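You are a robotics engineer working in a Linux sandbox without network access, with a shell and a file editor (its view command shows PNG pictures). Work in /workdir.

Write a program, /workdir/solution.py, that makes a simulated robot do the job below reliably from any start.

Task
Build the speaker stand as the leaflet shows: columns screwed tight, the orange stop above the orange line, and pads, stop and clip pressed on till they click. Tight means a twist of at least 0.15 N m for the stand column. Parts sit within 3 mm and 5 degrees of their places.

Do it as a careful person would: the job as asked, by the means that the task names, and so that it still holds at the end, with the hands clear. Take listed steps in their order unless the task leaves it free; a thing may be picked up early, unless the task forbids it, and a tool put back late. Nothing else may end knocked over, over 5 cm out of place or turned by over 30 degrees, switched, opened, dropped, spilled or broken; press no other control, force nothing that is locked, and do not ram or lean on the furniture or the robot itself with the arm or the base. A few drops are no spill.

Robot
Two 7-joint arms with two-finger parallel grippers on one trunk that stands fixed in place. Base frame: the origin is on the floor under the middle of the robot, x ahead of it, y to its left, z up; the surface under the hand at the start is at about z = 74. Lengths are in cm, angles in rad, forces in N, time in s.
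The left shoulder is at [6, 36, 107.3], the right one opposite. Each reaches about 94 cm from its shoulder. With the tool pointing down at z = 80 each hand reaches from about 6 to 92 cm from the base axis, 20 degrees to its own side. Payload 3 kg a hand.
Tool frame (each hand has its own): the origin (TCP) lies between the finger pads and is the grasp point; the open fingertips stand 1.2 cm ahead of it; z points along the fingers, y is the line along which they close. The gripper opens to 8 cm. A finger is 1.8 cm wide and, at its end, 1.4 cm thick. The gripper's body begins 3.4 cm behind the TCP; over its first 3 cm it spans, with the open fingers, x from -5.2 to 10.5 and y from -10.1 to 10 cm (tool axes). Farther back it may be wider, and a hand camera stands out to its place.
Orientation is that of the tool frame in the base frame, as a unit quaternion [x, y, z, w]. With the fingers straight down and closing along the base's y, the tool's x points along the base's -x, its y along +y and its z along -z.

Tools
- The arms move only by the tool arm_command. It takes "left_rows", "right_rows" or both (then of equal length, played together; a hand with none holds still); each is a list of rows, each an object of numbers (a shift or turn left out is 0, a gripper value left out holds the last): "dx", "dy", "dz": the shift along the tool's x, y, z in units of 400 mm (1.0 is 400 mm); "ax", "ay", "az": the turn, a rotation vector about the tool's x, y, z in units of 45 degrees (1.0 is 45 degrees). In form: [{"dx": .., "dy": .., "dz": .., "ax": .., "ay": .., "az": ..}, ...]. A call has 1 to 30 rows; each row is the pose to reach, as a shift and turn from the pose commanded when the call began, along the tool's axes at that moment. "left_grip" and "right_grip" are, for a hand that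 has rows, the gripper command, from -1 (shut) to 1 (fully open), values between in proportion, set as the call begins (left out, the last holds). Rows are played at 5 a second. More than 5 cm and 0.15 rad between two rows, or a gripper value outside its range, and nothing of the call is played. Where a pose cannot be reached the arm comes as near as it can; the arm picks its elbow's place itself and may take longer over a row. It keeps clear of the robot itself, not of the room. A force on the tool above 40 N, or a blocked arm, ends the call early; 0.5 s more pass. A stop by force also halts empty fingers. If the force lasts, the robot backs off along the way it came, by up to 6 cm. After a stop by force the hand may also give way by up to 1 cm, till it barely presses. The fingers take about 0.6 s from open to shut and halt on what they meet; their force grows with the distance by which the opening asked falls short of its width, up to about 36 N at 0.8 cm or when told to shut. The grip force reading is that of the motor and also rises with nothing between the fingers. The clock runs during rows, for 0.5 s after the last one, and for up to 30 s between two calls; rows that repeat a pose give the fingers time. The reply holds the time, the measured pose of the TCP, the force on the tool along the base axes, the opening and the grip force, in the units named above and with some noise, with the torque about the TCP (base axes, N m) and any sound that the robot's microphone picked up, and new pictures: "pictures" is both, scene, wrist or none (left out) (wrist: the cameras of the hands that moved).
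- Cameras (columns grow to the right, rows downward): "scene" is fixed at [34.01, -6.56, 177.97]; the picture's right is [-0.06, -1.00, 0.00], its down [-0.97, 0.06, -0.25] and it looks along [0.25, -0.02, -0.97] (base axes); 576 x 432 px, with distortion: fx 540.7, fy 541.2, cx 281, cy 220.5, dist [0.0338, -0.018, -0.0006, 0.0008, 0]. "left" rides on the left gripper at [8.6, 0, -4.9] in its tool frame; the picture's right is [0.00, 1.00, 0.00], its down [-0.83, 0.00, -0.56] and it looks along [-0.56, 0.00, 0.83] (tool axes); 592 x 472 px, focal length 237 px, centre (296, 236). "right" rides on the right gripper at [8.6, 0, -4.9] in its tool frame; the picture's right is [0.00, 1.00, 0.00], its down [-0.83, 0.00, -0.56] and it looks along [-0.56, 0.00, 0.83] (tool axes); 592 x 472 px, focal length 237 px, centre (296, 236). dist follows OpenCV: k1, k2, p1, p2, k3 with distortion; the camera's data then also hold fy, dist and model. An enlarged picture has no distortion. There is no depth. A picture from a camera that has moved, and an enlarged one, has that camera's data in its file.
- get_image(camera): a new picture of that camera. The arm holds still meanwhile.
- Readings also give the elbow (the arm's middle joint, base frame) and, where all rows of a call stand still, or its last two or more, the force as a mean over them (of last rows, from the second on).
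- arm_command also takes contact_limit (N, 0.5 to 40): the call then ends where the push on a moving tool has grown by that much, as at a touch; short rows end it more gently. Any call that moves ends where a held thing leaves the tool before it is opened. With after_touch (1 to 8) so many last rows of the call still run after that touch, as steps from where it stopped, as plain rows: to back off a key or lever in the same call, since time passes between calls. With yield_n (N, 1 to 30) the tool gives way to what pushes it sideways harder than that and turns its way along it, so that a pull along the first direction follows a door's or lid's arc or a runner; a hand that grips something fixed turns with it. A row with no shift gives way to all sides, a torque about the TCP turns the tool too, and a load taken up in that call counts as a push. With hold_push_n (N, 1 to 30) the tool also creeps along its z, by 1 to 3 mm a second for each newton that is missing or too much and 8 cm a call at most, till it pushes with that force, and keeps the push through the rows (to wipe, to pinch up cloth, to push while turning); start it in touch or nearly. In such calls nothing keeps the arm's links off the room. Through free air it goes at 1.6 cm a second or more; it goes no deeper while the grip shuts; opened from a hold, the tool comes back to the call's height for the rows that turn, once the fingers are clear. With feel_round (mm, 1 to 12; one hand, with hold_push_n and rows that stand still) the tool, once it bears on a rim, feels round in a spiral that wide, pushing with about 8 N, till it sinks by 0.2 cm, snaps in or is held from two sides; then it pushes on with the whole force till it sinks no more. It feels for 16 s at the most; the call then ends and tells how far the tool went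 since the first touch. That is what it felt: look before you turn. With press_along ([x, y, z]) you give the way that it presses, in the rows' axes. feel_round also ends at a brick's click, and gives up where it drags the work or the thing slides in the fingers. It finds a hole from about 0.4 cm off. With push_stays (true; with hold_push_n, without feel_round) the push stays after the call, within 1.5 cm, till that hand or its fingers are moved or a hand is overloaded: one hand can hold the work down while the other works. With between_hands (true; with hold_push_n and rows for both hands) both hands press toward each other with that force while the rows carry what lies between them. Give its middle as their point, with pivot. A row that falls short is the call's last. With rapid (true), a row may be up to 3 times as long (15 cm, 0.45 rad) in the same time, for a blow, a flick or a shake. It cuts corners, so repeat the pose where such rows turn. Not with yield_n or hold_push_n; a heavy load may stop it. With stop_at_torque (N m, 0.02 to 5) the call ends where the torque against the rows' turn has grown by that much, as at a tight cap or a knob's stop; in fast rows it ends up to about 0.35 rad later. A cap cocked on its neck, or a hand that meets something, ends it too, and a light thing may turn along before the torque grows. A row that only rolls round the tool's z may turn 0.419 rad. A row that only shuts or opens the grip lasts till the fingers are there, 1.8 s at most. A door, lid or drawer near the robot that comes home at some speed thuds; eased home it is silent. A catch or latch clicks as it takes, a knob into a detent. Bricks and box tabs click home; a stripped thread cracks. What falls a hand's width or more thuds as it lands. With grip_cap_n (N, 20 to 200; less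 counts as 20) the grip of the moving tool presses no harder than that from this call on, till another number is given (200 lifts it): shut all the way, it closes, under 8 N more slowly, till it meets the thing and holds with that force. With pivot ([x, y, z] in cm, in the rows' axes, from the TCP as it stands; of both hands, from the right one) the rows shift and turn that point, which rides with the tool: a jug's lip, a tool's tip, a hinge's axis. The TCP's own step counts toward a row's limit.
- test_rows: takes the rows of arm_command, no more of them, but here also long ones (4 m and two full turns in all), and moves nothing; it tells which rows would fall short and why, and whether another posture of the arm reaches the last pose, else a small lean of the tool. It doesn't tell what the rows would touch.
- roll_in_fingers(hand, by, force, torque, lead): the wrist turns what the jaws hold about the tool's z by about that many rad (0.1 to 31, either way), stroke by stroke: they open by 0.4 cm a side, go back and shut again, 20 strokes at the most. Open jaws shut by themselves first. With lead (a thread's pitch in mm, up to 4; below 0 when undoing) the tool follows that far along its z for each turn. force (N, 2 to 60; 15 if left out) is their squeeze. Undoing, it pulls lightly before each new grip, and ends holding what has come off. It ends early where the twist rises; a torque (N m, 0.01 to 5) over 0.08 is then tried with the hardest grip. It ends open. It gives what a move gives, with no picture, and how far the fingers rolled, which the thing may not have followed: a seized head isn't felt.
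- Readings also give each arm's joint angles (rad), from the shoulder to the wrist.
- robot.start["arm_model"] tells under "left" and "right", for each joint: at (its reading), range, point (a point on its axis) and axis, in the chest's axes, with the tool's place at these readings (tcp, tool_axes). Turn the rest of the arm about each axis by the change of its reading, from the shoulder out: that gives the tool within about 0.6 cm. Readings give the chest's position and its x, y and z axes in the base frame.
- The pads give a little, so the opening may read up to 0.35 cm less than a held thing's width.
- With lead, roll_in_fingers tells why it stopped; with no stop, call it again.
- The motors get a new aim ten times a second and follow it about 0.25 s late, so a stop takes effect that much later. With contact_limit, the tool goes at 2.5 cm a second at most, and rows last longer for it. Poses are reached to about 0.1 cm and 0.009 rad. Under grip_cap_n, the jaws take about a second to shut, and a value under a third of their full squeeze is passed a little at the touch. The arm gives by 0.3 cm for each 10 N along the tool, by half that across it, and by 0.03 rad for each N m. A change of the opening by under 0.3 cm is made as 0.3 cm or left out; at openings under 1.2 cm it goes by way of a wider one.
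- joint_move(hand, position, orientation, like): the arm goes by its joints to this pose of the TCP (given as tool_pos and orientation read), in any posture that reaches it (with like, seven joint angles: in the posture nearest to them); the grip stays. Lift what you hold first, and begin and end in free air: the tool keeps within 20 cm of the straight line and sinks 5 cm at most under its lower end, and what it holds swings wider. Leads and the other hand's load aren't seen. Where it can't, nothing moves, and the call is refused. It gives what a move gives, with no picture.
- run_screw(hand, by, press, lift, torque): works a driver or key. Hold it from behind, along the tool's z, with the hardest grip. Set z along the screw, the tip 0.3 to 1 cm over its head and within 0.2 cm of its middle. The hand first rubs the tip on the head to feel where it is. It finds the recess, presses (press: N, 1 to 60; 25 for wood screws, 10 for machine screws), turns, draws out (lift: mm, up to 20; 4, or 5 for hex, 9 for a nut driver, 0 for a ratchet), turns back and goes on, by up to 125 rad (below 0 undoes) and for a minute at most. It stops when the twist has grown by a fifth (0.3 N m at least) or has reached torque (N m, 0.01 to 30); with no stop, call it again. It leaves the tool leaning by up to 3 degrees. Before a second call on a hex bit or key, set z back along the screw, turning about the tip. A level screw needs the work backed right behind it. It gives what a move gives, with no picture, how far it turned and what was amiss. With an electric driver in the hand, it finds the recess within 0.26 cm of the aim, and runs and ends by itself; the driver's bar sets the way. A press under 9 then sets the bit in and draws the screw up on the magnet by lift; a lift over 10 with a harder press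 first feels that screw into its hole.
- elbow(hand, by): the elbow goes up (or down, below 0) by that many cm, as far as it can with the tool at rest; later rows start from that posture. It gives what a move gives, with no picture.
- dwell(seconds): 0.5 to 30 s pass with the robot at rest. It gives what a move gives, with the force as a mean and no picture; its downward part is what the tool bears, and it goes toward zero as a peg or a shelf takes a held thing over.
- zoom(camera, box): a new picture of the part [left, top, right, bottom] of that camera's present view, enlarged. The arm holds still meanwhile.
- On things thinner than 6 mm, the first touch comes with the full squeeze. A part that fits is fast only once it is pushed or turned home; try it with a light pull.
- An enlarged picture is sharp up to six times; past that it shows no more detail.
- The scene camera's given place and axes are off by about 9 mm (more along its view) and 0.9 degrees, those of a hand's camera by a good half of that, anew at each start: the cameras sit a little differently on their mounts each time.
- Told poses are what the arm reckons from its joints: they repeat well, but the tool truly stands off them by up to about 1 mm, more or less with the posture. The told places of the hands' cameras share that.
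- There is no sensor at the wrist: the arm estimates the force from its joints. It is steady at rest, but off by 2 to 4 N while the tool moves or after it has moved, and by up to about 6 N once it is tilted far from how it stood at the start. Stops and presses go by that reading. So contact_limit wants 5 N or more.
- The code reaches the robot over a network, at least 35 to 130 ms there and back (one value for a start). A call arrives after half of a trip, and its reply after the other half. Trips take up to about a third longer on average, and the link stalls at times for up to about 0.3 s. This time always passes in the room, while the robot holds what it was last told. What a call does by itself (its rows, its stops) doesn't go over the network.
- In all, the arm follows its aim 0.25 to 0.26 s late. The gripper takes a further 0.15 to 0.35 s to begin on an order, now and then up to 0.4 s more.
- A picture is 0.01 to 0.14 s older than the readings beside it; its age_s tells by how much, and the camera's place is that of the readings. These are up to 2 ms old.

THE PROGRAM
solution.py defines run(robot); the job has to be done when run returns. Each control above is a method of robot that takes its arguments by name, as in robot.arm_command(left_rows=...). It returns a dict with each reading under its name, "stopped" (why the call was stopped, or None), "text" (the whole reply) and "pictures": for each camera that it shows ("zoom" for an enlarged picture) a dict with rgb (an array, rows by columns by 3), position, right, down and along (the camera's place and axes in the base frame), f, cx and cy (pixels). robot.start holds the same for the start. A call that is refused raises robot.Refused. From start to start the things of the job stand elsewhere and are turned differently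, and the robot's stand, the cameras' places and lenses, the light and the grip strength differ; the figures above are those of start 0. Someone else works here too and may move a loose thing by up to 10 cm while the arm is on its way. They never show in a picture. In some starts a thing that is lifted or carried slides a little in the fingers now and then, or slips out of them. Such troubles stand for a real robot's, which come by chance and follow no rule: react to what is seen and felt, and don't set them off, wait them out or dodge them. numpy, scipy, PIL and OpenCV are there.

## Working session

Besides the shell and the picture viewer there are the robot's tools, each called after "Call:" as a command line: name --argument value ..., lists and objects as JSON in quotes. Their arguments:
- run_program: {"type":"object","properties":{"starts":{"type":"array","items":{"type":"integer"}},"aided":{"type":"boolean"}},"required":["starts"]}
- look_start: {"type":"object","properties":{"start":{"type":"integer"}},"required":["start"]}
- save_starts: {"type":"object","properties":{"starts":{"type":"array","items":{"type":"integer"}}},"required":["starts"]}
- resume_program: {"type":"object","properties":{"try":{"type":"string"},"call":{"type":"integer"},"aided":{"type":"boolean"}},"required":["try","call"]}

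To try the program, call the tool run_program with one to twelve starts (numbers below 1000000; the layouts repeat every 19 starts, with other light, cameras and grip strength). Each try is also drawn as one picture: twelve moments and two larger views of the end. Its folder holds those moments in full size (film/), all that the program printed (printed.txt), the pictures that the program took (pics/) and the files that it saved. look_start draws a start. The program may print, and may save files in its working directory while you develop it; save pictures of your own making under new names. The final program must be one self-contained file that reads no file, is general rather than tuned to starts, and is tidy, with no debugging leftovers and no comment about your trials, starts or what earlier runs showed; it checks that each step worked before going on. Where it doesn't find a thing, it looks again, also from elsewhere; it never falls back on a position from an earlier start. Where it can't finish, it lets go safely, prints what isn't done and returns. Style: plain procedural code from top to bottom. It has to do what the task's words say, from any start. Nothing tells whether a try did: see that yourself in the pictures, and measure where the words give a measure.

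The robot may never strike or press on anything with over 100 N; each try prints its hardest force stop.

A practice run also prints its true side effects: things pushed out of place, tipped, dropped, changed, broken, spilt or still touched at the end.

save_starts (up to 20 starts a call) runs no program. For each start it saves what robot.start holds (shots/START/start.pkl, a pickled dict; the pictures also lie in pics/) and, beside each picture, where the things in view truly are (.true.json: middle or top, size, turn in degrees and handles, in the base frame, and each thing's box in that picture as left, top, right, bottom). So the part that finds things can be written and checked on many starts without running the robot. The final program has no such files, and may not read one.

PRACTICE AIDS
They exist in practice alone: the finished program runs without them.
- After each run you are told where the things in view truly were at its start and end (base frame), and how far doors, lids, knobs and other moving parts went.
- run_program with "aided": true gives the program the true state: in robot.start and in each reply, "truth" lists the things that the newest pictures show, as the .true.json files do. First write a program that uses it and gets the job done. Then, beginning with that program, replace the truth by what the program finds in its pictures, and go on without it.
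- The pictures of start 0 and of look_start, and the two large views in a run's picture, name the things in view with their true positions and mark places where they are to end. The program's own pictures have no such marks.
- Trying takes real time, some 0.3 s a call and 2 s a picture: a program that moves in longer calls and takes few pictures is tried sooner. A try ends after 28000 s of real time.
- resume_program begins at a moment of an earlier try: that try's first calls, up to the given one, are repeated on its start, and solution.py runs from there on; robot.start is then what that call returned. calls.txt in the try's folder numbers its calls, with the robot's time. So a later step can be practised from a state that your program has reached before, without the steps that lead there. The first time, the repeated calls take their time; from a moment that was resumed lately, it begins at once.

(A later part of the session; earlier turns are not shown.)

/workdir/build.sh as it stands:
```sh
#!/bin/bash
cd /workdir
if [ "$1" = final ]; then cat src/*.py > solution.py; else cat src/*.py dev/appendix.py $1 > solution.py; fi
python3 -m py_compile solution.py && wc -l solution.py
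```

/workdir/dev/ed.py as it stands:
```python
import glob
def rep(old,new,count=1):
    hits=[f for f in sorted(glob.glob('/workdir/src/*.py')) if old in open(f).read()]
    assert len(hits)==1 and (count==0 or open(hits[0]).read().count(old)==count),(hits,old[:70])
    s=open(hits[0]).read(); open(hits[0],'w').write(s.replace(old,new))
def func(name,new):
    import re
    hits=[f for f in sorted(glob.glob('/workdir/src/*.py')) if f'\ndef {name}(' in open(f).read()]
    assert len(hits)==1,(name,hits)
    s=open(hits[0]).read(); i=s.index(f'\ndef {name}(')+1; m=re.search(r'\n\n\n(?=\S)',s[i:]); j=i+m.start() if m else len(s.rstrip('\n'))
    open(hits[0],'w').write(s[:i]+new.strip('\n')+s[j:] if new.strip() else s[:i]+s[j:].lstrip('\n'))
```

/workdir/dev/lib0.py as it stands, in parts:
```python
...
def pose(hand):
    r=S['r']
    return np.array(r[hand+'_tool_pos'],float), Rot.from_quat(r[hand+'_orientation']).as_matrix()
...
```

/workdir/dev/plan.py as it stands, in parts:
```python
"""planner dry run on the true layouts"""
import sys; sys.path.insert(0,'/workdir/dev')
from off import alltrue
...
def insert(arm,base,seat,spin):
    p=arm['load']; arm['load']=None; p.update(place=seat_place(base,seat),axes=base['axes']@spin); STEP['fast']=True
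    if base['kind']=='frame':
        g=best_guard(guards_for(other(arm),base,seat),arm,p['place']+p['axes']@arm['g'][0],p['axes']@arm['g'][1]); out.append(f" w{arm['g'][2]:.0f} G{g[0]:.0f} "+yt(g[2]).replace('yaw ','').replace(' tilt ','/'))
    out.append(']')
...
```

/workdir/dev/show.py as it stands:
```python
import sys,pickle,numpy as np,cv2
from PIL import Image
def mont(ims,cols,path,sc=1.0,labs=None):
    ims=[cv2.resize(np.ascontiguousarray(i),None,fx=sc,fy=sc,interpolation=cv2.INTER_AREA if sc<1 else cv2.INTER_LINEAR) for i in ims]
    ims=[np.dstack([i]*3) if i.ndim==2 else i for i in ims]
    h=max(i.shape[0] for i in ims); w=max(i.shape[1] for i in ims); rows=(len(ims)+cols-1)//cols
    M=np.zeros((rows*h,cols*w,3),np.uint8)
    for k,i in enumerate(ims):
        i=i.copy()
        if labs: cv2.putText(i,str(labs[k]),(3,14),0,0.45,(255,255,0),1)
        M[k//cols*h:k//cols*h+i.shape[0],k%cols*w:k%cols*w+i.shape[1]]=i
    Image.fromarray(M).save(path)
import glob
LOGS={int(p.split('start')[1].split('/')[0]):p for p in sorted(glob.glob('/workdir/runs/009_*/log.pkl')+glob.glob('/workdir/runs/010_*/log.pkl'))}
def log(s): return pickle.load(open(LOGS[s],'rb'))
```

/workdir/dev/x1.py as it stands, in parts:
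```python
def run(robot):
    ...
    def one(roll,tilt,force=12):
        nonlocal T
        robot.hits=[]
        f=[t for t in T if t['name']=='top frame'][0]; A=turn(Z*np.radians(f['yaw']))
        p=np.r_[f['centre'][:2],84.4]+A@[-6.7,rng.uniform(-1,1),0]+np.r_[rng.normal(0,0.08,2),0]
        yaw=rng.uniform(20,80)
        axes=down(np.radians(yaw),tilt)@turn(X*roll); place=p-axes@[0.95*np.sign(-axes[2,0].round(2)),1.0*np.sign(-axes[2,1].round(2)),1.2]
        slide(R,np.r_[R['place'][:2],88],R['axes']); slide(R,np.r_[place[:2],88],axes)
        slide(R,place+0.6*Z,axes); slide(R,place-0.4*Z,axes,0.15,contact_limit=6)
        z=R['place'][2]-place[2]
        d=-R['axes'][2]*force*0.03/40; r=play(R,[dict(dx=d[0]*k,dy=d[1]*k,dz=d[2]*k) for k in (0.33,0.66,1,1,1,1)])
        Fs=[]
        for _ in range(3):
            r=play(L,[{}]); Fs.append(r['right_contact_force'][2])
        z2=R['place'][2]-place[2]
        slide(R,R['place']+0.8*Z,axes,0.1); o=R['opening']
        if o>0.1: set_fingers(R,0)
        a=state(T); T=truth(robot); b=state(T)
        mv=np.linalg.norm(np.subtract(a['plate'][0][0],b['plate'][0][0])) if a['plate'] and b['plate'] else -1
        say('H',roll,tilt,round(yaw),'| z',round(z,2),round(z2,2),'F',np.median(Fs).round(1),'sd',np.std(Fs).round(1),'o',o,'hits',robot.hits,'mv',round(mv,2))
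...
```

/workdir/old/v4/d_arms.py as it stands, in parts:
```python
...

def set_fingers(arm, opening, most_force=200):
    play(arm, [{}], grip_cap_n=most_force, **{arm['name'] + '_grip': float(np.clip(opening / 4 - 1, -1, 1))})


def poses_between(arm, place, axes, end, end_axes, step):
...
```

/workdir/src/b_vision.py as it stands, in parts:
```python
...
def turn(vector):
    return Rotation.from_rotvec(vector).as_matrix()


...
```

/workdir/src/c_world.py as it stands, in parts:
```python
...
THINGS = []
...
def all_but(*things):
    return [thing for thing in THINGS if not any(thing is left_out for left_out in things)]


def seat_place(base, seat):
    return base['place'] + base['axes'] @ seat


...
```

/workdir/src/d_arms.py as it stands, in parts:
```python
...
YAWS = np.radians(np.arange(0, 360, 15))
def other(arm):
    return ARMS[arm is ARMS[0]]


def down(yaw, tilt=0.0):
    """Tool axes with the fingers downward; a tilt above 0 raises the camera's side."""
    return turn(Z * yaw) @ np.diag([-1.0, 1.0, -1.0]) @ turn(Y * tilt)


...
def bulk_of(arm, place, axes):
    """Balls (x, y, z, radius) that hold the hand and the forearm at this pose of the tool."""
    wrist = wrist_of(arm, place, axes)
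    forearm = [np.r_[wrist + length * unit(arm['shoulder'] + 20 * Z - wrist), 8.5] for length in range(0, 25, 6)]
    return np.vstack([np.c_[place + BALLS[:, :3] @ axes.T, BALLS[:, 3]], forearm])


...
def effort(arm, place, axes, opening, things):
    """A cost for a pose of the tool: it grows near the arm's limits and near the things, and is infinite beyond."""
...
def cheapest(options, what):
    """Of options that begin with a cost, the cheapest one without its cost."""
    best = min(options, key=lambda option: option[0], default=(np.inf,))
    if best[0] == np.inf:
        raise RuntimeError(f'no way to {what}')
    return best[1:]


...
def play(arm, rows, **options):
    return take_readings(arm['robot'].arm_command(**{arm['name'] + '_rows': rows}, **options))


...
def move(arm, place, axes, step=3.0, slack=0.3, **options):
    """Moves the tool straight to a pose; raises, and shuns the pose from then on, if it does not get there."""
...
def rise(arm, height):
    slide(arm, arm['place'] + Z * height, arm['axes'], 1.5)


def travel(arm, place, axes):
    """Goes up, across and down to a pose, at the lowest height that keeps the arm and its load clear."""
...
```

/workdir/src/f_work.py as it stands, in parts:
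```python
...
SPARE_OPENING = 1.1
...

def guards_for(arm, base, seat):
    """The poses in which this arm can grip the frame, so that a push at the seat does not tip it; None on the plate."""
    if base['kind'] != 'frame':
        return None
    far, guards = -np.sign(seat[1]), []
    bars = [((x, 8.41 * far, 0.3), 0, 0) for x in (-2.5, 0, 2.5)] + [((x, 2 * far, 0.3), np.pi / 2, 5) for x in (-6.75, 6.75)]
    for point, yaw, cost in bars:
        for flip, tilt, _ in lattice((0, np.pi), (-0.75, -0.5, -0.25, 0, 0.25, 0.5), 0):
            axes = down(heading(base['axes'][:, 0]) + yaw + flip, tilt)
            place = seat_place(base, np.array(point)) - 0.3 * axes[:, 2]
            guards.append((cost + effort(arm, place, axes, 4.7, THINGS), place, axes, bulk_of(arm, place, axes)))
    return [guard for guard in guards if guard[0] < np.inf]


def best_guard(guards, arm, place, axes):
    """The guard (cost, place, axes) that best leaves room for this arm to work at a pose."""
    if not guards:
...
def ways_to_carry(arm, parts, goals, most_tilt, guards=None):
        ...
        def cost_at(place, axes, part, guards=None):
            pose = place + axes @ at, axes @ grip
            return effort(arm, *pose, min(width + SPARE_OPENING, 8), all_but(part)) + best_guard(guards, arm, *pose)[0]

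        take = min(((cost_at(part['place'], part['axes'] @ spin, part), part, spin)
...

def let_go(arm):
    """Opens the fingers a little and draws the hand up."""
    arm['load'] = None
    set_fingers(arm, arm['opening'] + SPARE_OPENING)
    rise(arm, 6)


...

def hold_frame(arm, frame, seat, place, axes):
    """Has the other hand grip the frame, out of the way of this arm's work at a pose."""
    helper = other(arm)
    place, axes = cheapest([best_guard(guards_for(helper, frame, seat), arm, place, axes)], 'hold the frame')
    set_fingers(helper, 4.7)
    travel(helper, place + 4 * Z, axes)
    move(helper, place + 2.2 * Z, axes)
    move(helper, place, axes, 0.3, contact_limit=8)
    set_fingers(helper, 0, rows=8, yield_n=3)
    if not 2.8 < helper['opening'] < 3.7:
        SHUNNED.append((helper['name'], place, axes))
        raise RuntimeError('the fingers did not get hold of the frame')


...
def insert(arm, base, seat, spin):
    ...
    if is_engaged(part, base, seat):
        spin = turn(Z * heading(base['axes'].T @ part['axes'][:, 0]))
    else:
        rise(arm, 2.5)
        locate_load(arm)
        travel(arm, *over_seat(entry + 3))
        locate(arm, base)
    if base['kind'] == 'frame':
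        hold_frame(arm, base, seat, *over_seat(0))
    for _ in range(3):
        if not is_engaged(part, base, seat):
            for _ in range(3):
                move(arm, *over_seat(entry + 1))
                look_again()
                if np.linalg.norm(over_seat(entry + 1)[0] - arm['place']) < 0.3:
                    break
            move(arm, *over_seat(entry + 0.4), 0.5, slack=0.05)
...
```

```bash
cd /workdir/dev && cat > /tmp/e1.py <<'EOF'
import sys; sys.path.insert(0,'/workdir/dev')
from ed import *
func('guards_for','''
def guards_for(arm, base, seat):
    """The poses in which a fingertip's corner hovers over the frame's far end, so that a push at the seat cannot tip it.

    Each is (cost, place, axes, bulk). The plate needs no guard: then there is None.
    """
    if base['kind'] != 'frame':
        return None
    far, guards = -np.sign(seat[1]), []
    for x, y, cost in ((-3.5, 7.6, 0), (0, 7.7, 0), (3.5, 7.6, 0), (-6.75, 2.6, 4), (6.75, 2.6, 4)):
        spot = seat_place(base, np.array([x, y * far, 0.75]))
        for axes in (down(yaw, tilt) @ turn(-0.11 * X) for yaw in YAWS for tilt in (-0.5, -0.25, 0.25, 0.5)):
            place = spot + axes @ (np.sign(axes[2]) * [0.95, 1.0, 1.2])
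            guards.append((cost + effort(arm, place, axes, 0, THINGS), place, axes, bulk_of(arm, place, axes)))
    return [guard for guard in guards if guard[0] < np.inf]
''')
func('hold_frame','''
def guard_frame(arm, frame, seat, place, axes):
    """Puts the other hand on guard over the frame, out of the way of this arm's work at a pose."""
    helper = other(arm)
    place, axes = cheapest([best_guard(guards_for(helper, frame, seat), arm, place, axes)], 'hold the frame')
    set_fingers(helper, 0)
    travel(helper, place + 3 * Z, axes)
    move(helper, place + 0.7 * Z, axes, 0.8, slack=0.1)
    move(helper, place, axes, 0.15, slack=0.06, contact_limit=6)
''')
rep("hold_frame(arm, base, seat","guard_frame(arm, base, seat")
rep("""            let_go(arm)
            if base['kind'] == 'frame':
                let_go(other(arm))
""","""            let_go(arm)
            if base['kind'] == 'frame':
                rise(other(arm), 4)
""")
rep("""    set_fingers(arm, arm['opening'] + SPARE_OPENING)
    rise(arm, 6)
""","""    if arm['opening'] > 0.3:
        set_fingers(arm, arm['opening'] + SPARE_OPENING)
    rise(arm, 6)
""")
func('set_fingers','''
def set_fingers(arm, opening, most_force=200):
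    play(arm, [{}], grip_cap_n=most_force, **{arm['name'] + '_grip': float(np.clip(opening / 4 - 1, -1, 1))})
''')
rep("""            return effort(arm, *pose, min(width + SPARE_OPENING, 8), all_but(part)) + best_guard(guards, arm, *pose)[0]
""","""            own = effort(arm, *pose, min(width + SPARE_OPENING, 8), all_but(part))
            return own + best_guard(guards, arm, *pose)[0] if own < np.inf else own
""")
EOF
python3 /tmp/e1.py; cat ol.py; nproc; cd /workdir; ./build.sh; cd dev; (for g in "0 1 2 3 4" "5 6 7 8 9" "10 11 12 13 14" "15 16 17 18"; do python3 plan.py pad,stop $g > /tmp/plan_${g%% *}.txt 2>&1 & done; wait); cat /tmp/plan_0.txt /tmp/plan_5.txt /tmp/plan_10.txt /tmp/plan_15.txt
```

```text
"""offline helpers: load the program's functions and a run's saved views"""
import sys,glob,pickle,time; sys.path.insert(0,'/workdir/dev')
from show import mont
for _f in sorted(glob.glob('/workdir/src/*.py')): exec(compile(open(_f).read(),_f,'exec'))
for _k,_s in BARE_SHAPES.items(): reshape(_k,_s)
def views(run): return pickle.load(open(glob.glob(f'/workdir/runs/{run}')[0]+'/views.pkl','rb'))
def use(v):
    for k,s in v['shapes'].items():
        if len(SHAPES[k])!=len(s): reshape(k,s)
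    THINGS[:]=[dict(t) for t in v['world']]
    ARMS[:]=[dict(kind='hand',name=n,side=s,load=None,place=np.array([40.,50*s,100]),axes=down(0),opening=8,shoulder=np.array([6,36*s,107.3])) for n,s in (('left',1),('right',-1))]
    rgb=cv2.imdecode(v['jpg'],1)
    return dict(v,rgb=rgb,image=np.log(rgb.astype(np.float32)+25))
def draw(view,t,img,col=(0,255,0),sc=1):
    P,px,n=edges_in(view,t['kind'],t['place'],t['axes']); ok=unhidden(view,P)
    for s in view['screens']:
        if s['kind']!=t['kind'] and (s['kind'],t['kind'])!=('frame','pegs') and len(P):
            l=(np.vstack([P,view['eye']])-s['place'])@s['axes']; ok&=~blocked(SHAPES[s['kind']],l[:-1],l[-1],0.6)
    for (u,v),o in zip(px,ok):
        if abs(u)<3000 and abs(v)<3000: cv2.circle(img,(int(((u+0.5)*sc-0.5)*16),int(((v+0.5)*sc-0.5)*16)),18 if o else 8,col if o else (255,0,255),-1,cv2.LINE_AA,4)
def sheet(items,name,cols=3,sc=1.0):
    ims=[];labs=[];C={}
    for run,i in items:
        if run not in C: C[run]=views(run)
        v=use(C[run][i]); im=v['rgb'].copy()
        for t in (v['things'] if v['tag']=='scan' else v['things'][:1]): draw(v,t,im)
        ims.append(im); labs.append(f"{run} v{i} {v['tag']} "+' '.join(f"{t['kind']} {t['share'] or 0:.2f}" for t in v['things'][:1]))
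    mont(ims,cols,f'/workdir/pics/{name}.png',sc,labs)
def yt(axes): return f"yaw {np.degrees(wrap(heading(axes[:,1])-np.pi/2)):.0f} tilt {np.arctan2(axes[2,0],-axes[2,2]):.2f}"
if __name__=='__main__':
    items=[];run=None
    for a in sys.argv[4:]:
        if '_' in a: run=a
        else: items.append((run,int(a)))
    sheet(items,sys.argv[1],int(sys.argv[2]),float(sys.argv[3]))
2
1220 solution.py
Traceback (most recent call last):
  File "/workdir/dev/plan.py", line 49, in <module>
    setup(s); plate,frame=known('plate')[0],known('frame')[0]
    ~~~~~^^^
  File "/workdir/dev/plan.py", line 12, in setup
    for t in alltrue(s):
             ~~~~~~~^^^
  File "/workdir/dev/off.py", line 25, in alltrue
    for t in json.load(open(f'shots/{s}/pics/000_{c}.true.json'))['things']: th[(t['name'],tuple(t['centre']))]=t
                       ~~~~^^^^^^^^^^^^^^^^^^^^^^^^^^^^^^^^^^^^^
FileNotFoundError: [Errno 2] No such file or directory: 'shots/0/pics/000_scene.true.json'
Traceback (most recent call last):
  File "/workdir/dev/plan.py", line 49, in <module>
    setup(s); plate,frame=known('plate')[0],known('frame')[0]
    ~~~~~^^^
  File "/workdir/dev/plan.py", line 12, in setup
    for t in alltrue(s):
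             ~~~~~~~^^^
  File "/workdir/dev/off.py", line 25, in alltrue
    for t in json.load(open(f'shots/{s}/pics/000_{c}.true.json'))['things']: th[(t['name'],tuple(t['centre']))]=t
                       ~~~~^^^^^^^^^^^^^^^^^^^^^^^^^^^^^^^^^^^^^
FileNotFoundError: [Errno 2] No such file or directory: 'shots/5/pics/000_scene.true.json'
Traceback (most recent call last):
  File "/workdir/dev/plan.py", line 49, in <module>
    setup(s); plate,frame=known('plate')[0],known('frame')[0]
    ~~~~~^^^
  File "/workdir/dev/plan.py", line 12, in setup
    for t in alltrue(s):
             ~~~~~~~^^^
  File "/workdir/dev/off.py", line 25, in alltrue
    for t in json.load(open(f'shots/{s}/pics/000_{c}.true.json'))['things']: th[(t['name'],tuple(t['centre']))]=t
                       ~~~~^^^^^^^^^^^^^^^^^^^^^^^^^^^^^^^^^^^^^
FileNotFoundError: [Errno 2] No such file or directory: 'shots/10/pics/000_scene.true.json'
Traceback (most recent call last):
  File "/workdir/dev/plan.py", line 49, in <module>
    setup(s); plate,frame=known('plate')[0],known('frame')[0]
    ~~~~~^^^
  File "/workdir/dev/plan.py", line 12, in setup
    for t in alltrue(s):
             ~~~~~~~^^^
  File "/workdir/dev/off.py", line 25, in alltrue
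    for t in json.load(open(f'shots/{s}/pics/000_{c}.true.json'))['things']: th[(t['name'],tuple(t['centre']))]=t
                       ~~~~^^^^^^^^^^^^^^^^^^^^^^^^^^^^^^^^^^^^^
FileNotFoundError: [Errno 2] No such file or directory: 'shots/15/pics/000_scene.true.json'
```

```bash
cd /workdir; (for g in "0 9 1 2 3 4 5 6 7 10" "8 18 11 12 13 14 15 16 17"; do python3 dev/plan.py pad,stop $g > /tmp/plan_${g%% *}.txt 2>&1 & done; wait); cat /tmp/plan_0.txt /tmp/plan_8.txt
```

```text
0 pad [9 r 93/0.00>-20/0.00 w3 G6 -88/-0.25]3s [21 r 33/-0.26>100/-0.26 w3 G9 -72/-0.50]3s [17 r 78/0.00>25/0.00 w3 G13 -87/-0.50]2s [9 l -57/0.00>-20/0.00 w3 G6 92/-0.25]2s 
0 stop [10 r 90/0.00>70/0.00 w1 G9 -57/-0.50]1s 
9 pad [12 r 89/-0.26>65/-0.26 w3 G6 -72/-0.50]2s [23 l -76/0.52>155/0.52 w3 G7 18/-0.50]2s [16 r 104/-0.26>50/-0.26 w3 G11 -42/-0.50]1s [12 l -61/-0.26>-40/-0.26 w3 G7 78/-0.50]2s 
9 stop [18 r 88/-0.26>95/-0.26 w1 G15 -102/-0.50]1s 
1 pad [9 r 94/0.00>-2/0.00 w3 G7 -72/-0.50]4s [9 r 94/0.00>-2/0.00 w3 G6 -163/-0.25]4s [9 l -71/0.00>178/0.00 w3 G6 62/-0.25]4s [10 l -86/0.00>178/0.00 w3 G7 108/-0.50]3s 
1 stop [11 r 97/-0.26>88/-0.26 w1 G8 -72/-0.50]2s 
2 pad [12 r 136/-0.26>73/-0.26 w3 G6 -72/-0.50]3s [12 r 91/0.00>58/0.00 w3 G9 -72/-0.50]3s [10 l -59/0.00>-167/0.00 w3 G6 62/-0.25]3s [12 l -74/0.00>-167/0.00 w3 G9 108/-0.50]3s 
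2 stop [15 r 88/-0.26>103/-0.26 w1 G12 -72/-0.50]2s 
3 pad [10 r -60/0.00>157/0.00 w3 G6 -88/-0.25]4s [12 l -60/-0.26>-83/-0.26 w3 G6 48/-0.50]4s [13 r 90/-0.26>22/-0.26 w3 G8 -102/-0.50]3s [8 l -45/0.00>-23/0.00 w3 G6 92/-0.25]3s 
3 stop [9 r 90/0.00>67/0.00 w1 G9 -72/-0.50]2s 
4 pad [9 r 103/0.00>-3/0.00 w3 G6 -72/-0.50]5s [10 l -77/0.00>-3/0.00 w3 G7 3/-0.50]4s [9 r 103/0.00>-3/0.00 w3 G6 -118/-0.25]4s [10 l -77/0.00>-3/0.00 w3 G7 108/-0.50]3s 
4 stop [8 r 87/0.00>87/0.00 w1 G8 -147/-0.50]2s 
5 pad [10 r 105/0.00>11/0.00 w3 G8 -72/-0.50]5s [8 r 105/0.00>11/0.00 w3 G6 -103/-0.25]4s [9 l -90/0.00>-169/0.00 w3 G6 17/-0.25]4s [10 l -90/0.00>-169/0.00 w3 G8 123/-0.50]4s 
5 stop [8 r 89/0.00>101/0.00 w1 G8 -147/-0.50]2s 
6 pad [9 r 107/0.00>8/0.00 w3 G7 -57/-0.50]5s [8 r 107/0.00>8/0.00 w3 G6 -118/-0.25]4s [9 l -88/0.00>-172/0.00 w3 G6 17/-0.25]4s [10 l -73/0.00>-172/0.00 w3 G7 123/-0.50]3s 
6 stop [8 r 95/0.00>98/0.00 w1 G8 -147/-0.50]2s 
7 pad [9 r 107/0.00>-18/0.00 w3 G6 -87/-0.50]4s [9 l -73/0.00>-18/0.00 w3 G6 48/-0.50]4s [12 r 92/0.00>27/0.00 w3 G9 -102/-0.50]3s [9 l -88/0.00>-18/0.00 w3 G6 107/-0.25]3s 
7 stop [9 r 90/0.00>72/0.00 w1 G8 -57/-0.50]2s 
10 pad [9 r 105/0.00>4/0.00 w3 G7 -72/-0.50]4s [9 l -75/0.00>-176/0.00 w3 G6 17/-0.25]4s [8 r 90/0.00>4/0.00 w3 G6 -118/-0.25]3s [10 l -90/0.00>-176/0.00 w3 G7 123/-0.50]3s 
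10 stop [11 r 90/-0.26>94/-0.26 w1 G7 -117/-0.50]1s 
8 pad [9 r 90/0.00>-20/0.00 w3 G6 -87/-0.50]3s [17 r 90/-0.26>115/-0.26 w3 G10 -72/-0.50]3s [16 r 105/-0.26>25/-0.26 w3 G11 -72/-0.50]2s [9 l -75/0.00>-20/0.00 w3 G6 92/-0.25]2s 
8 stop [25 r 89/-0.26>70/-0.26 w1 G22 -117/-0.50]1s 
18 pad [9 r 92/0.00>-8/0.00 w3 G6 -72/-0.50]3s [19 l -103/-0.26>-38/-0.26 w3 G8 18/-0.50]3s [15 r 137/-0.26>37/-0.26 w3 G10 -72/-0.50]2s [10 l -88/0.00>-8/0.00 w3 G7 108/-0.50]2s 
18 stop [17 r 92/-0.26>82/-0.26 w1 G14 -117/-0.50]1s 
11 pad [12 r 87/0.26>-27/0.26 w3 G6 -57/-0.50]4s [8 r 102/0.00>18/0.00 w3 G6 -103/-0.25]4s [9 l -63/0.00>-162/0.00 w3 G6 32/-0.25]4s [12 l -108/-0.26>-27/-0.26 w3 G7 93/-0.50]3s 
11 stop [8 r 92/0.00>108/0.00 w1 G8 -147/-0.50]2s 
12 pad [9 r 106/0.00>7/0.00 w3 G6 -57/-0.50]5s [9 r 106/0.00>7/0.00 w3 G6 -118/-0.25]4s [9 l -74/0.00>-173/0.00 w3 G6 17/-0.25]4s [10 l -74/0.00>-173/0.00 w3 G7 123/-0.50]3s 
12 stop [8 r 87/0.00>97/0.00 w1 G8 -147/-0.50]2s 
13 pad [9 r 90/0.00>-1/0.00 w3 G6 -72/-0.50]4s [11 l -75/0.00>-1/0.00 w3 G6 47/-0.25]4s [13 r 105/-0.26>44/-0.26 w3 G8 -72/-0.50]3s [10 l -75/0.00>179/0.00 w3 G7 108/-0.50]3s 
13 stop [14 r -87/-0.26>89/-0.26 w1 G8 -72/-0.50]2s 
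14 pad [9 r 99/0.00>5/0.00 w3 G6 -72/-0.50]5s [9 l -81/0.00>-175/0.00 w3 G6 17/-0.25]4s [9 r 99/0.00>5/0.00 w3 G6 -118/-0.25]4s [10 l -66/0.00>-175/0.00 w3 G7 123/-0.50]3s 
14 stop [8 r 94/0.00>95/0.00 w1 G8 -147/-0.50]2s 
15 pad [10 r 102/0.00>16/0.00 w3 G7 -57/-0.50]5s [8 r 102/0.00>16/0.00 w3 G6 -103/-0.25]4s [9 l -78/0.00>-164/0.00 w3 G6 32/-0.25]4s [10 l -63/0.00>-164/0.00 w3 G7 123/-0.50]3s 
15 stop [8 r 88/0.00>106/0.00 w1 G8 -147/-0.50]2s 
16 pad [10 r 90/0.00>7/0.00 w3 G6 -57/-0.50]4s [9 l -60/0.00>7/0.00 w3 G7 18/-0.50]4s [10 r -60/0.00>7/0.00 w3 G6 -118/-0.25]3s [10 l -60/0.00>7/0.00 w3 G7 123/-0.50]2s 
16 stop [10 r 88/-0.26>97/-0.26 w1 G7 -117/-0.50]1s 
17 pad [9 r 91/0.00>152/0.00 w3 G6 -88/-0.25]4s [12 r 166/0.26>17/0.26 w3 G6 -57/-0.50]4s [13 r -119/0.00>152/0.00 w3 G8 -147/-0.50]4s [8 l -59/0.00>-28/0.00 w3 G6 92/-0.25]3s 
17 stop [18 r 90/-0.26>62/-0.26 w1 G13 -147/-0.50]2s 
```

Call:
run_program --starts '[38,46,47,37,40,36]' --aided true

```text
start 38: the program ran to its end; ended at 1342 s after 634 calls; force stops 0; side effects: none; picture: runs/022_start38/film.png
truly, at the start (base frame, cm): stand base plate middle [70.7, -11.6, 75.1], turned 70.0 degrees; top frame middle [66.0, -39.5, 76.5], turned -90.0 degrees; damper ring middle [67.1, 25.5, 75.1], turned -87.0 degrees; damper ring middle [67.4, 19.5, 75.1], turned -87.0 degrees; damper ring middle [67.7, 13.5, 75.1], turned -87.0 degrees; damper ring middle [68.0, 7.5, 75.1], turned -87.0 degrees; stand column middle [76.6, 25.9, 79.6], turned -87.0 degrees; cork pad middle [58.2, 25.1, 75.1], turned -87.0 degrees; stand column middle [76.9, 19.9, 79.6], turned -87.0 degrees; cork pad middle [58.4, 19.1, 75.1], turned -87.0 degrees; stand column middle [77.2, 13.9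, 79.6], turned -87.0 degrees; cork pad middle [58.7, 13.1, 75.1], turned -87.0 degrees; stand column middle [77.5, 8.0, 79.6], turned -87.0 degrees; cork pad middle [59.0, 7.1, 75.1], turned -87.0 degrees; front stop middle [80.7, -34.5, 75.7], turned -90.0 degrees; cable clip middle [76.2, -50.6, 75.2], turned 80.0 degrees
truly, at the end (base frame, cm): stand base plate middle [70.6, -11.5, 75.1], turned 69.0 degrees; top frame middle [70.7, -11.5, 84.5], turned 69.0 degrees; damper ring middle [63.8, -16.1, 83.1], turned -110.0 degrees; damper ring middle [68.6, -3.5, 83.1], turned -121.0 degrees; damper ring middle [77.5, -6.8, 83.1], turned -141.0 degrees; damper ring middle [72.8, -19.5, 83.1], turned -168.0 degrees; stand column middle [77.5, -6.9, 79.7], turned -72.0 degrees; cork pad middle [65.3, -2.2, 85.1], turned -47.0 degrees; stand column middle [63.8, -16.1, 79.7], turned -74.0 degrees; cork pad middle [80.8, -8.2, 85.1], turned -19.0 degrees; stand column middle [68.5, -3.5, 79.7], turned -91.0 degrees; cork pad middle [76.0, -20.8, 85.1], turned 164.0 degrees; stand column middle [72.8, -19.5, 79.7], turned -72.0 degrees; cork pad middle [60.5, -14.8, 85.1], turned -139.0 degrees; front stop middle [79.0, -14.7, 85.7], turned -111.0 degrees; cable clip middle [63.0, -8.6, 76.8], turned 69.0 degrees
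[1330] The speaker stand is built.

start 46: the program ran to its end; ended at 1600 s after 739 calls; force stops 0; side effects: none; picture: runs/022_start46/film.png
truly, at the start (base frame, cm): stand base plate middle [67.0, -17.2, 75.1], turned -110.0 degrees; top frame middle [64.4, -46.1, 76.5], turned 177.0 degrees; damper ring middle [67.8, 18.9, 75.1], turned -90.0 degrees; damper ring middle [67.8, 12.9, 75.1], turned -90.0 degrees; damper ring middle [67.9, 6.9, 75.1], turned -90.0 degrees; damper ring middle [67.9, 0.9, 75.1], turned -90.0 degrees; stand column middle [77.3, 18.9, 79.6], turned -90.0 degrees; cork pad middle [58.8, 18.9, 75.1], turned -90.0 degrees; stand column middle [77.3, 12.9, 79.6], turned -90.0 degrees; cork pad middle [58.8, 12.9, 75.1], turned -90.0 degrees; stand column middle [77.4, 6.9, 79.6], turned -90.0 degrees; cork pad middle [58.9, 6.9, 75.1], turned -90.0 degrees; stand column middle [77.4, 0.9, 79.6], turned -90.0 degrees; cork pad middle [58.9, 0.9, 75.1], turned -90.0 degrees; front stop middle [80.4, -39.4, 75.7], turned -91.0 degrees; cable clip middle [79.5, -52.4, 75.2], turned 110.0 degrees
truly, at the end (base frame, cm): stand base plate middle [66.8, -17.2, 75.1], turned -110.0 degrees; top frame middle [66.8, -17.2, 84.5], turned -110.0 degrees; damper ring middle [60.0, -21.9, 83.1], turned -126.0 degrees; damper ring middle [64.7, -9.3, 83.1], turned -116.0 degrees; damper ring middle [68.9, -25.3, 83.1], turned -141.0 degrees; damper ring middle [73.6, -12.6, 83.1], turned -142.0 degrees; stand column middle [73.6, -12.6, 79.7], turned -62.0 degrees; cork pad middle [56.6, -20.6, 85.1], turned -169.0 degrees; stand column middle [59.9, -21.9, 79.7], turned -93.0 degrees; cork pad middle [72.2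, -26.4, 85.1], turned 146.0 degrees; stand column middle [64.6, -9.3, 79.7], turned -94.0 degrees; cork pad middle [76.9, -13.8, 85.1], turned 14.0 degrees; stand column middle [68.9, -25.2, 79.7], turned -78.0 degrees; cork pad middle [61.4, -8.0, 85.1], turned -50.0 degrees; front stop middle [58.4, -14.1, 85.7], turned -110.0 degrees; cable clip middle [74.5, -20.1, 76.8], turned -110.0 degrees
[1198] Trying again: the frame slipped out of the fingers.
[1330] Trying again: the left hand did not get to its place.
[1587] The speaker stand is built.

start 47: the program ran to its end; ended at 1283 s after 590 calls; force stops 0; side effects: none; picture: runs/022_start47/film.png
truly, at the start (base frame, cm): stand base plate middle [70.2, -19.7, 75.1], turned -85.0 degrees; top frame middle [60.8, -52.8, 76.4], turned -97.0 degrees; damper ring middle [67.0, 19.1, 75.1], turned -91.0 degrees; damper ring middle [66.9, 13.1, 75.1], turned -91.0 degrees; damper ring middle [66.7, 7.1, 75.1], turned -91.0 degrees; damper ring middle [66.6, 1.2, 75.1], turned -91.0 degrees; stand column middle [76.5, 19.0, 79.6], turned -91.0 degrees; cork pad middle [58.0, 19.3, 75.1], turned -91.0 degrees; stand column middle [76.4, 13.0, 79.6], turned -91.0 degrees; cork pad middle [57.9, 13.3, 75.1], turned -91.0 degrees; stand column middle [76.2, 7.0, 79.6], turned -91.0 degrees; cork pad middle [57.7, 7.3, 75.1], turned -91.0 degrees; stand column middle [76.1, 1.0, 79.6], turned -91.0 degrees; cork pad middle [57.6, 1.3, 75.1], turned -91.0 degrees; front stop middle [79.8, -40.8, 75.7], turned -92.0 degrees; cable clip middle [79.4, -51.8, 75.8], turned -92.0 degrees
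truly, at the end (base frame, cm): stand base plate middle [70.2, -19.7, 75.1], turned -85.0 degrees; top frame middle [70.1, -19.7, 84.5], turned -86.0 degrees; damper ring middle [64.9, -13.3, 83.1], turned -120.0 degrees; damper ring middle [74.4, -12.7, 83.1], turned -102.0 degrees; damper ring middle [65.9, -26.9, 83.1], turned -117.0 degrees; damper ring middle [75.5, -26.1, 83.1], turned -117.0 degrees; stand column middle [74.4, -12.6, 79.7], turned -65.0 degrees; cork pad middle [61.4, -13.6, 85.1], turned 154.0 degrees; stand column middle [64.8, -13.4, 79.7], turned -82.0 degrees; cork pad middle [62.4, -27.1, 85.1], turned -177.0 degrees; stand column middle [65.9, -26.8, 79.7], turned -83.0 degrees; cork pad middle [77.9, -12.4, 85.1], turned 122.0 degrees; stand column middle [75.5, -26.1, 79.7], turned -81.0 degrees; cork pad middle [78.9, -25.8, 85.1], turned -117.0 degrees; front stop middle [61.3, -20.4, 85.7], turned -86.0 degrees; cable clip middle [78.3, -19.1, 76.8], turned 95.0 degrees
[1270] The speaker stand is built.

start 37: the program ran to its end; ended at 1337 s after 628 calls; force stops 0; side effects: none; picture: runs/022_start37/film.png
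truly, at the start (base frame, cm): stand base plate middle [64.9, -20.8, 75.1], turned -98.0 degrees; top frame middle [59.2, -55.2, 76.5], turned -94.0 degrees; damper ring middle [62.2, 14.4, 75.1], turned -88.0 degrees; damper ring middle [62.4, 8.4, 75.1], turned -88.0 degrees; damper ring middle [62.6, 2.4, 75.1], turned -88.0 degrees; damper ring middle [62.7, -3.6, 75.1], turned -88.0 degrees; stand column middle [71.7, 14.7, 79.6], turned -88.0 degrees; cork pad middle [53.2, 14.2, 75.1], turned -88.0 degrees; stand column middle [71.9, 8.7, 79.6], turned -88.0 degrees; cork pad middle [53.4, 8.2, 75.1], turned -88.0 degrees; stand column middle [72.0, 2.7, 79.6], turned -88.0 degrees; cork pad middle [53.6, 2.2, 75.1], turned -88.0 degrees; stand column middle [72.2, -3.3, 79.6], turned -88.0 degrees; cork pad middle [53.7, -3.8, 75.1], turned -88.0 degrees; front stop middle [74.5, -45.6, 75.7], turned -88.0 degrees; cable clip middle [73.2, -54.9, 75.2], turned 137.0 degrees
truly, at the end (base frame, cm): stand base plate middle [64.8, -20.7, 75.1], turned -98.0 degrees; top frame middle [64.8, -20.7, 84.5], turned -98.0 degrees; damper ring middle [59.1, -26.8, 83.1], turned -156.0 degrees; damper ring middle [68.7, -28.0, 83.1], turned -157.0 degrees; damper ring middle [70.5, -14.7, 83.1], turned -142.0 degrees; damper ring middle [60.9, -13.4, 83.1], turned -96.0 degrees; stand column middle [60.9, -13.4, 79.7], turned -77.0 degrees; cork pad middle [72.1, -28.5, 85.1], turned 161.0 degrees; stand column middle [70.5, -14.7, 79.7], turned -93.0 degrees; cork pad middle [73.9, -15.1, 85.1], turned -49.0 degrees; stand column middle [59.2, -26.8, 79.7], turned -139.0 degrees; cork pad middle [55.7, -26.3, 85.1], turned -171.0 degrees; stand column middle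 [68.7, -28.1, 79.7], turned -125.0 degrees; cork pad middle [57.4, -12.9, 85.1], turned -36.0 degrees; front stop middle [56.0, -19.5, 85.7], turned -97.0 degrees; cable clip middle [72.9, -21.8, 76.8], turned -97.0 degrees
[1323] The speaker stand is built.

start 40: the program ran to its end; ended at 1160 s after 504 calls; force stops 0; side effects: none; picture: runs/022_start40/film.png
truly, at the start (base frame, cm): stand base plate middle [65.9, -11.3, 75.1], turned 103.0 degrees; top frame middle [59.2, -48.6, 76.3], turned -165.0 degrees; damper ring middle [61.9, 23.4, 75.1], turned -89.0 degrees; damper ring middle [62.0, 17.4, 75.1], turned -89.0 degrees; damper ring middle [62.2, 11.4, 75.1], turned -89.0 degrees; damper ring middle [62.3, 5.4, 75.1], turned -89.0 degrees; stand column middle [71.4, 23.6, 79.6], turned -89.0 degrees; cork pad middle [52.9, 23.3, 75.1], turned -89.0 degrees; stand column middle [71.5, 17.6, 79.6], turned -89.0 degrees; cork pad middle [53.0, 17.3, 75.1], turned -89.0 degrees; stand column middle [71.7, 11.6, 79.6], turned -89.0 degrees; cork pad middle [53.2, 11.3, 75.1], turned -89.0 degrees; stand column middle [71.8, 5.6, 79.6], turned -89.0 degrees; cork pad middle [53.3, 5.3, 75.1], turned -89.0 degrees; front stop middle [76.3, -35.8, 75.7], turned -92.0 degrees; cable clip middle [75.3, -51.3, 75.2], turned -67.0 degrees
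truly, at the end (base frame, cm): stand base plate middle [65.9, -11.2, 75.1], turned 103.0 degrees; top frame middle [65.9, -11.3, 84.5], turned 103.0 degrees; damper ring middle [59.7, -5.7, 83.1], turned -107.0 degrees; damper ring middle [69.1, -3.6, 83.1], turned -107.0 degrees; damper ring middle [72.0, -16.7, 83.1], turned -122.0 degrees; damper ring middle [62.7, -18.9, 83.1], turned 25.0 degrees; stand column middle [62.7, -18.9, 79.7], turned -85.0 degrees; cork pad middle [52.9, 23.3, 75.1], turned -89.0 degrees; stand column middle [69.0, -3.6, 79.7], turned -83.0 degrees; cork pad middle [53.1, 17.3, 75.1], turned -89.0 degrees; stand column middle [59.7, -5.7, 79.7], turned -131.0 degrees; cork pad middle [53.2, 11.3, 75.1], turned -89.0 degrees; stand column middle [72.0, -16.7, 79.7], turned -110.0 degrees; cork pad middle [53.3, 5.3, 75.1], turned -89.0 degrees; front stop middle [76.3, -35.8, 75.7], turned -92.0 degrees; cable clip middle [57.9, -13.1, 76.8], turned -77.0 degrees
[146] Trying again: the fingers did not get hold of the clip.
[1087] Trying again: the right hand did not get to its place.
[1094] Trying again: the right hand did not get to its place.
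[1100] Trying again: the right hand did not get to its place.
[1105] Trying again: the right hand did not get to its place.
[1110] Trying again: the right hand did not get to its place.
[1114] Trying again: the right hand did not get to its place.
[1119] Trying again: the right hand did not get to its place.
[1124] Trying again: the right hand did not get to its place.
[1129] Trying again: the right hand did not get to its place.
[1134] Trying again: the right hand did not get to its place.
[1139] Trying again: the right hand did not get to its place.
[1144] Trying again: the right hand did not get to its place.
[1149] Trying again: the right hand did not get to its place.
[1154] Trying again: the right hand did not get to its place.
[1154] Stopped because the pad would not go home. Not done: pad, pad, pad, pad, stop.

start 36: the program ran to its end; ended at 1263 s after 620 calls; force stops 0; side effects: none; picture: runs/022_start36/film.png
truly, at the start (base frame, cm): stand base plate middle [48.7, -2.0, 75.1], turned -118.0 degrees; top frame middle [49.9, -31.2, 76.5], turned -109.0 degrees; damper ring middle [54.7, 34.1, 75.1], turned -89.0 degrees; damper ring middle [54.8, 28.1, 75.1], turned -89.0 degrees; damper ring middle [54.9, 22.1, 75.1], turned -89.0 degrees; damper ring middle [55.0, 16.1, 75.1], turned -89.0 degrees; stand column middle [64.2, 34.3, 79.6], turned -89.0 degrees; cork pad middle [45.7, 34.0, 75.1], turned -89.0 degrees; stand column middle [64.3, 28.3, 79.6], turned -89.0 degrees; cork pad middle [45.8, 28.0, 75.1], turned -89.0 degrees; stand column middle [64.4, 22.3, 79.6], turned -89.0 degrees; cork pad middle [45.9, 22.0, 75.1], turned -89.0 degrees; stand column middle [64.5, 16.3, 79.6], turned -89.0 degrees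; cork pad middle [46.0, 16.0, 75.1], turned -89.0 degrees; front stop middle [65.7, -24.5, 75.7], turned -90.0 degrees; cable clip middle [64.9, -40.2, 75.2], turned -151.0 degrees
truly, at the end (base frame, cm): stand base plate middle [48.6, -2.0, 75.1], turned -118.0 degrees; top frame middle [48.6, -2.0, 84.5], turned -118.0 degrees; damper ring middle [47.6, 6.3, 83.1], turned -104.0 degrees; damper ring middle [41.3, -5.6, 83.1], turned -118.0 degrees; damper ring middle [56.1, 1.8, 83.1], turned -83.0 degrees; damper ring middle [49.7, -10.2, 83.1], turned -87.0 degrees; stand column middle [49.7, -10.2, 79.7], turned -111.0 degrees; cork pad middle [44.4, 7.8, 85.1], turned -57.0 degrees; stand column middle [56.1, 1.7, 79.7], turned -96.0 degrees; cork pad middle [59.1, 0.1, 85.1], turned 108.0 degrees; stand column middle [41.2, -5.6, 79.7], turned -102.0 degrees; cork pad middle [52.8, -11.8, 85.1], turned -24.0 degrees; stand column middle [47.6, 6.3, 79.7], turned -93.0 degrees; cork pad middle [38.1, -4.1, 85.1], turned -57.0 degrees; front stop middle [40.8, 2.2, 85.7], turned -118.0 degrees; cable clip middle [55.9, -5.9, 76.8], turned 61.0 degrees
[214] Trying again: the fingers did not get hold of the clip.
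[1249] The speaker stand is built.
```

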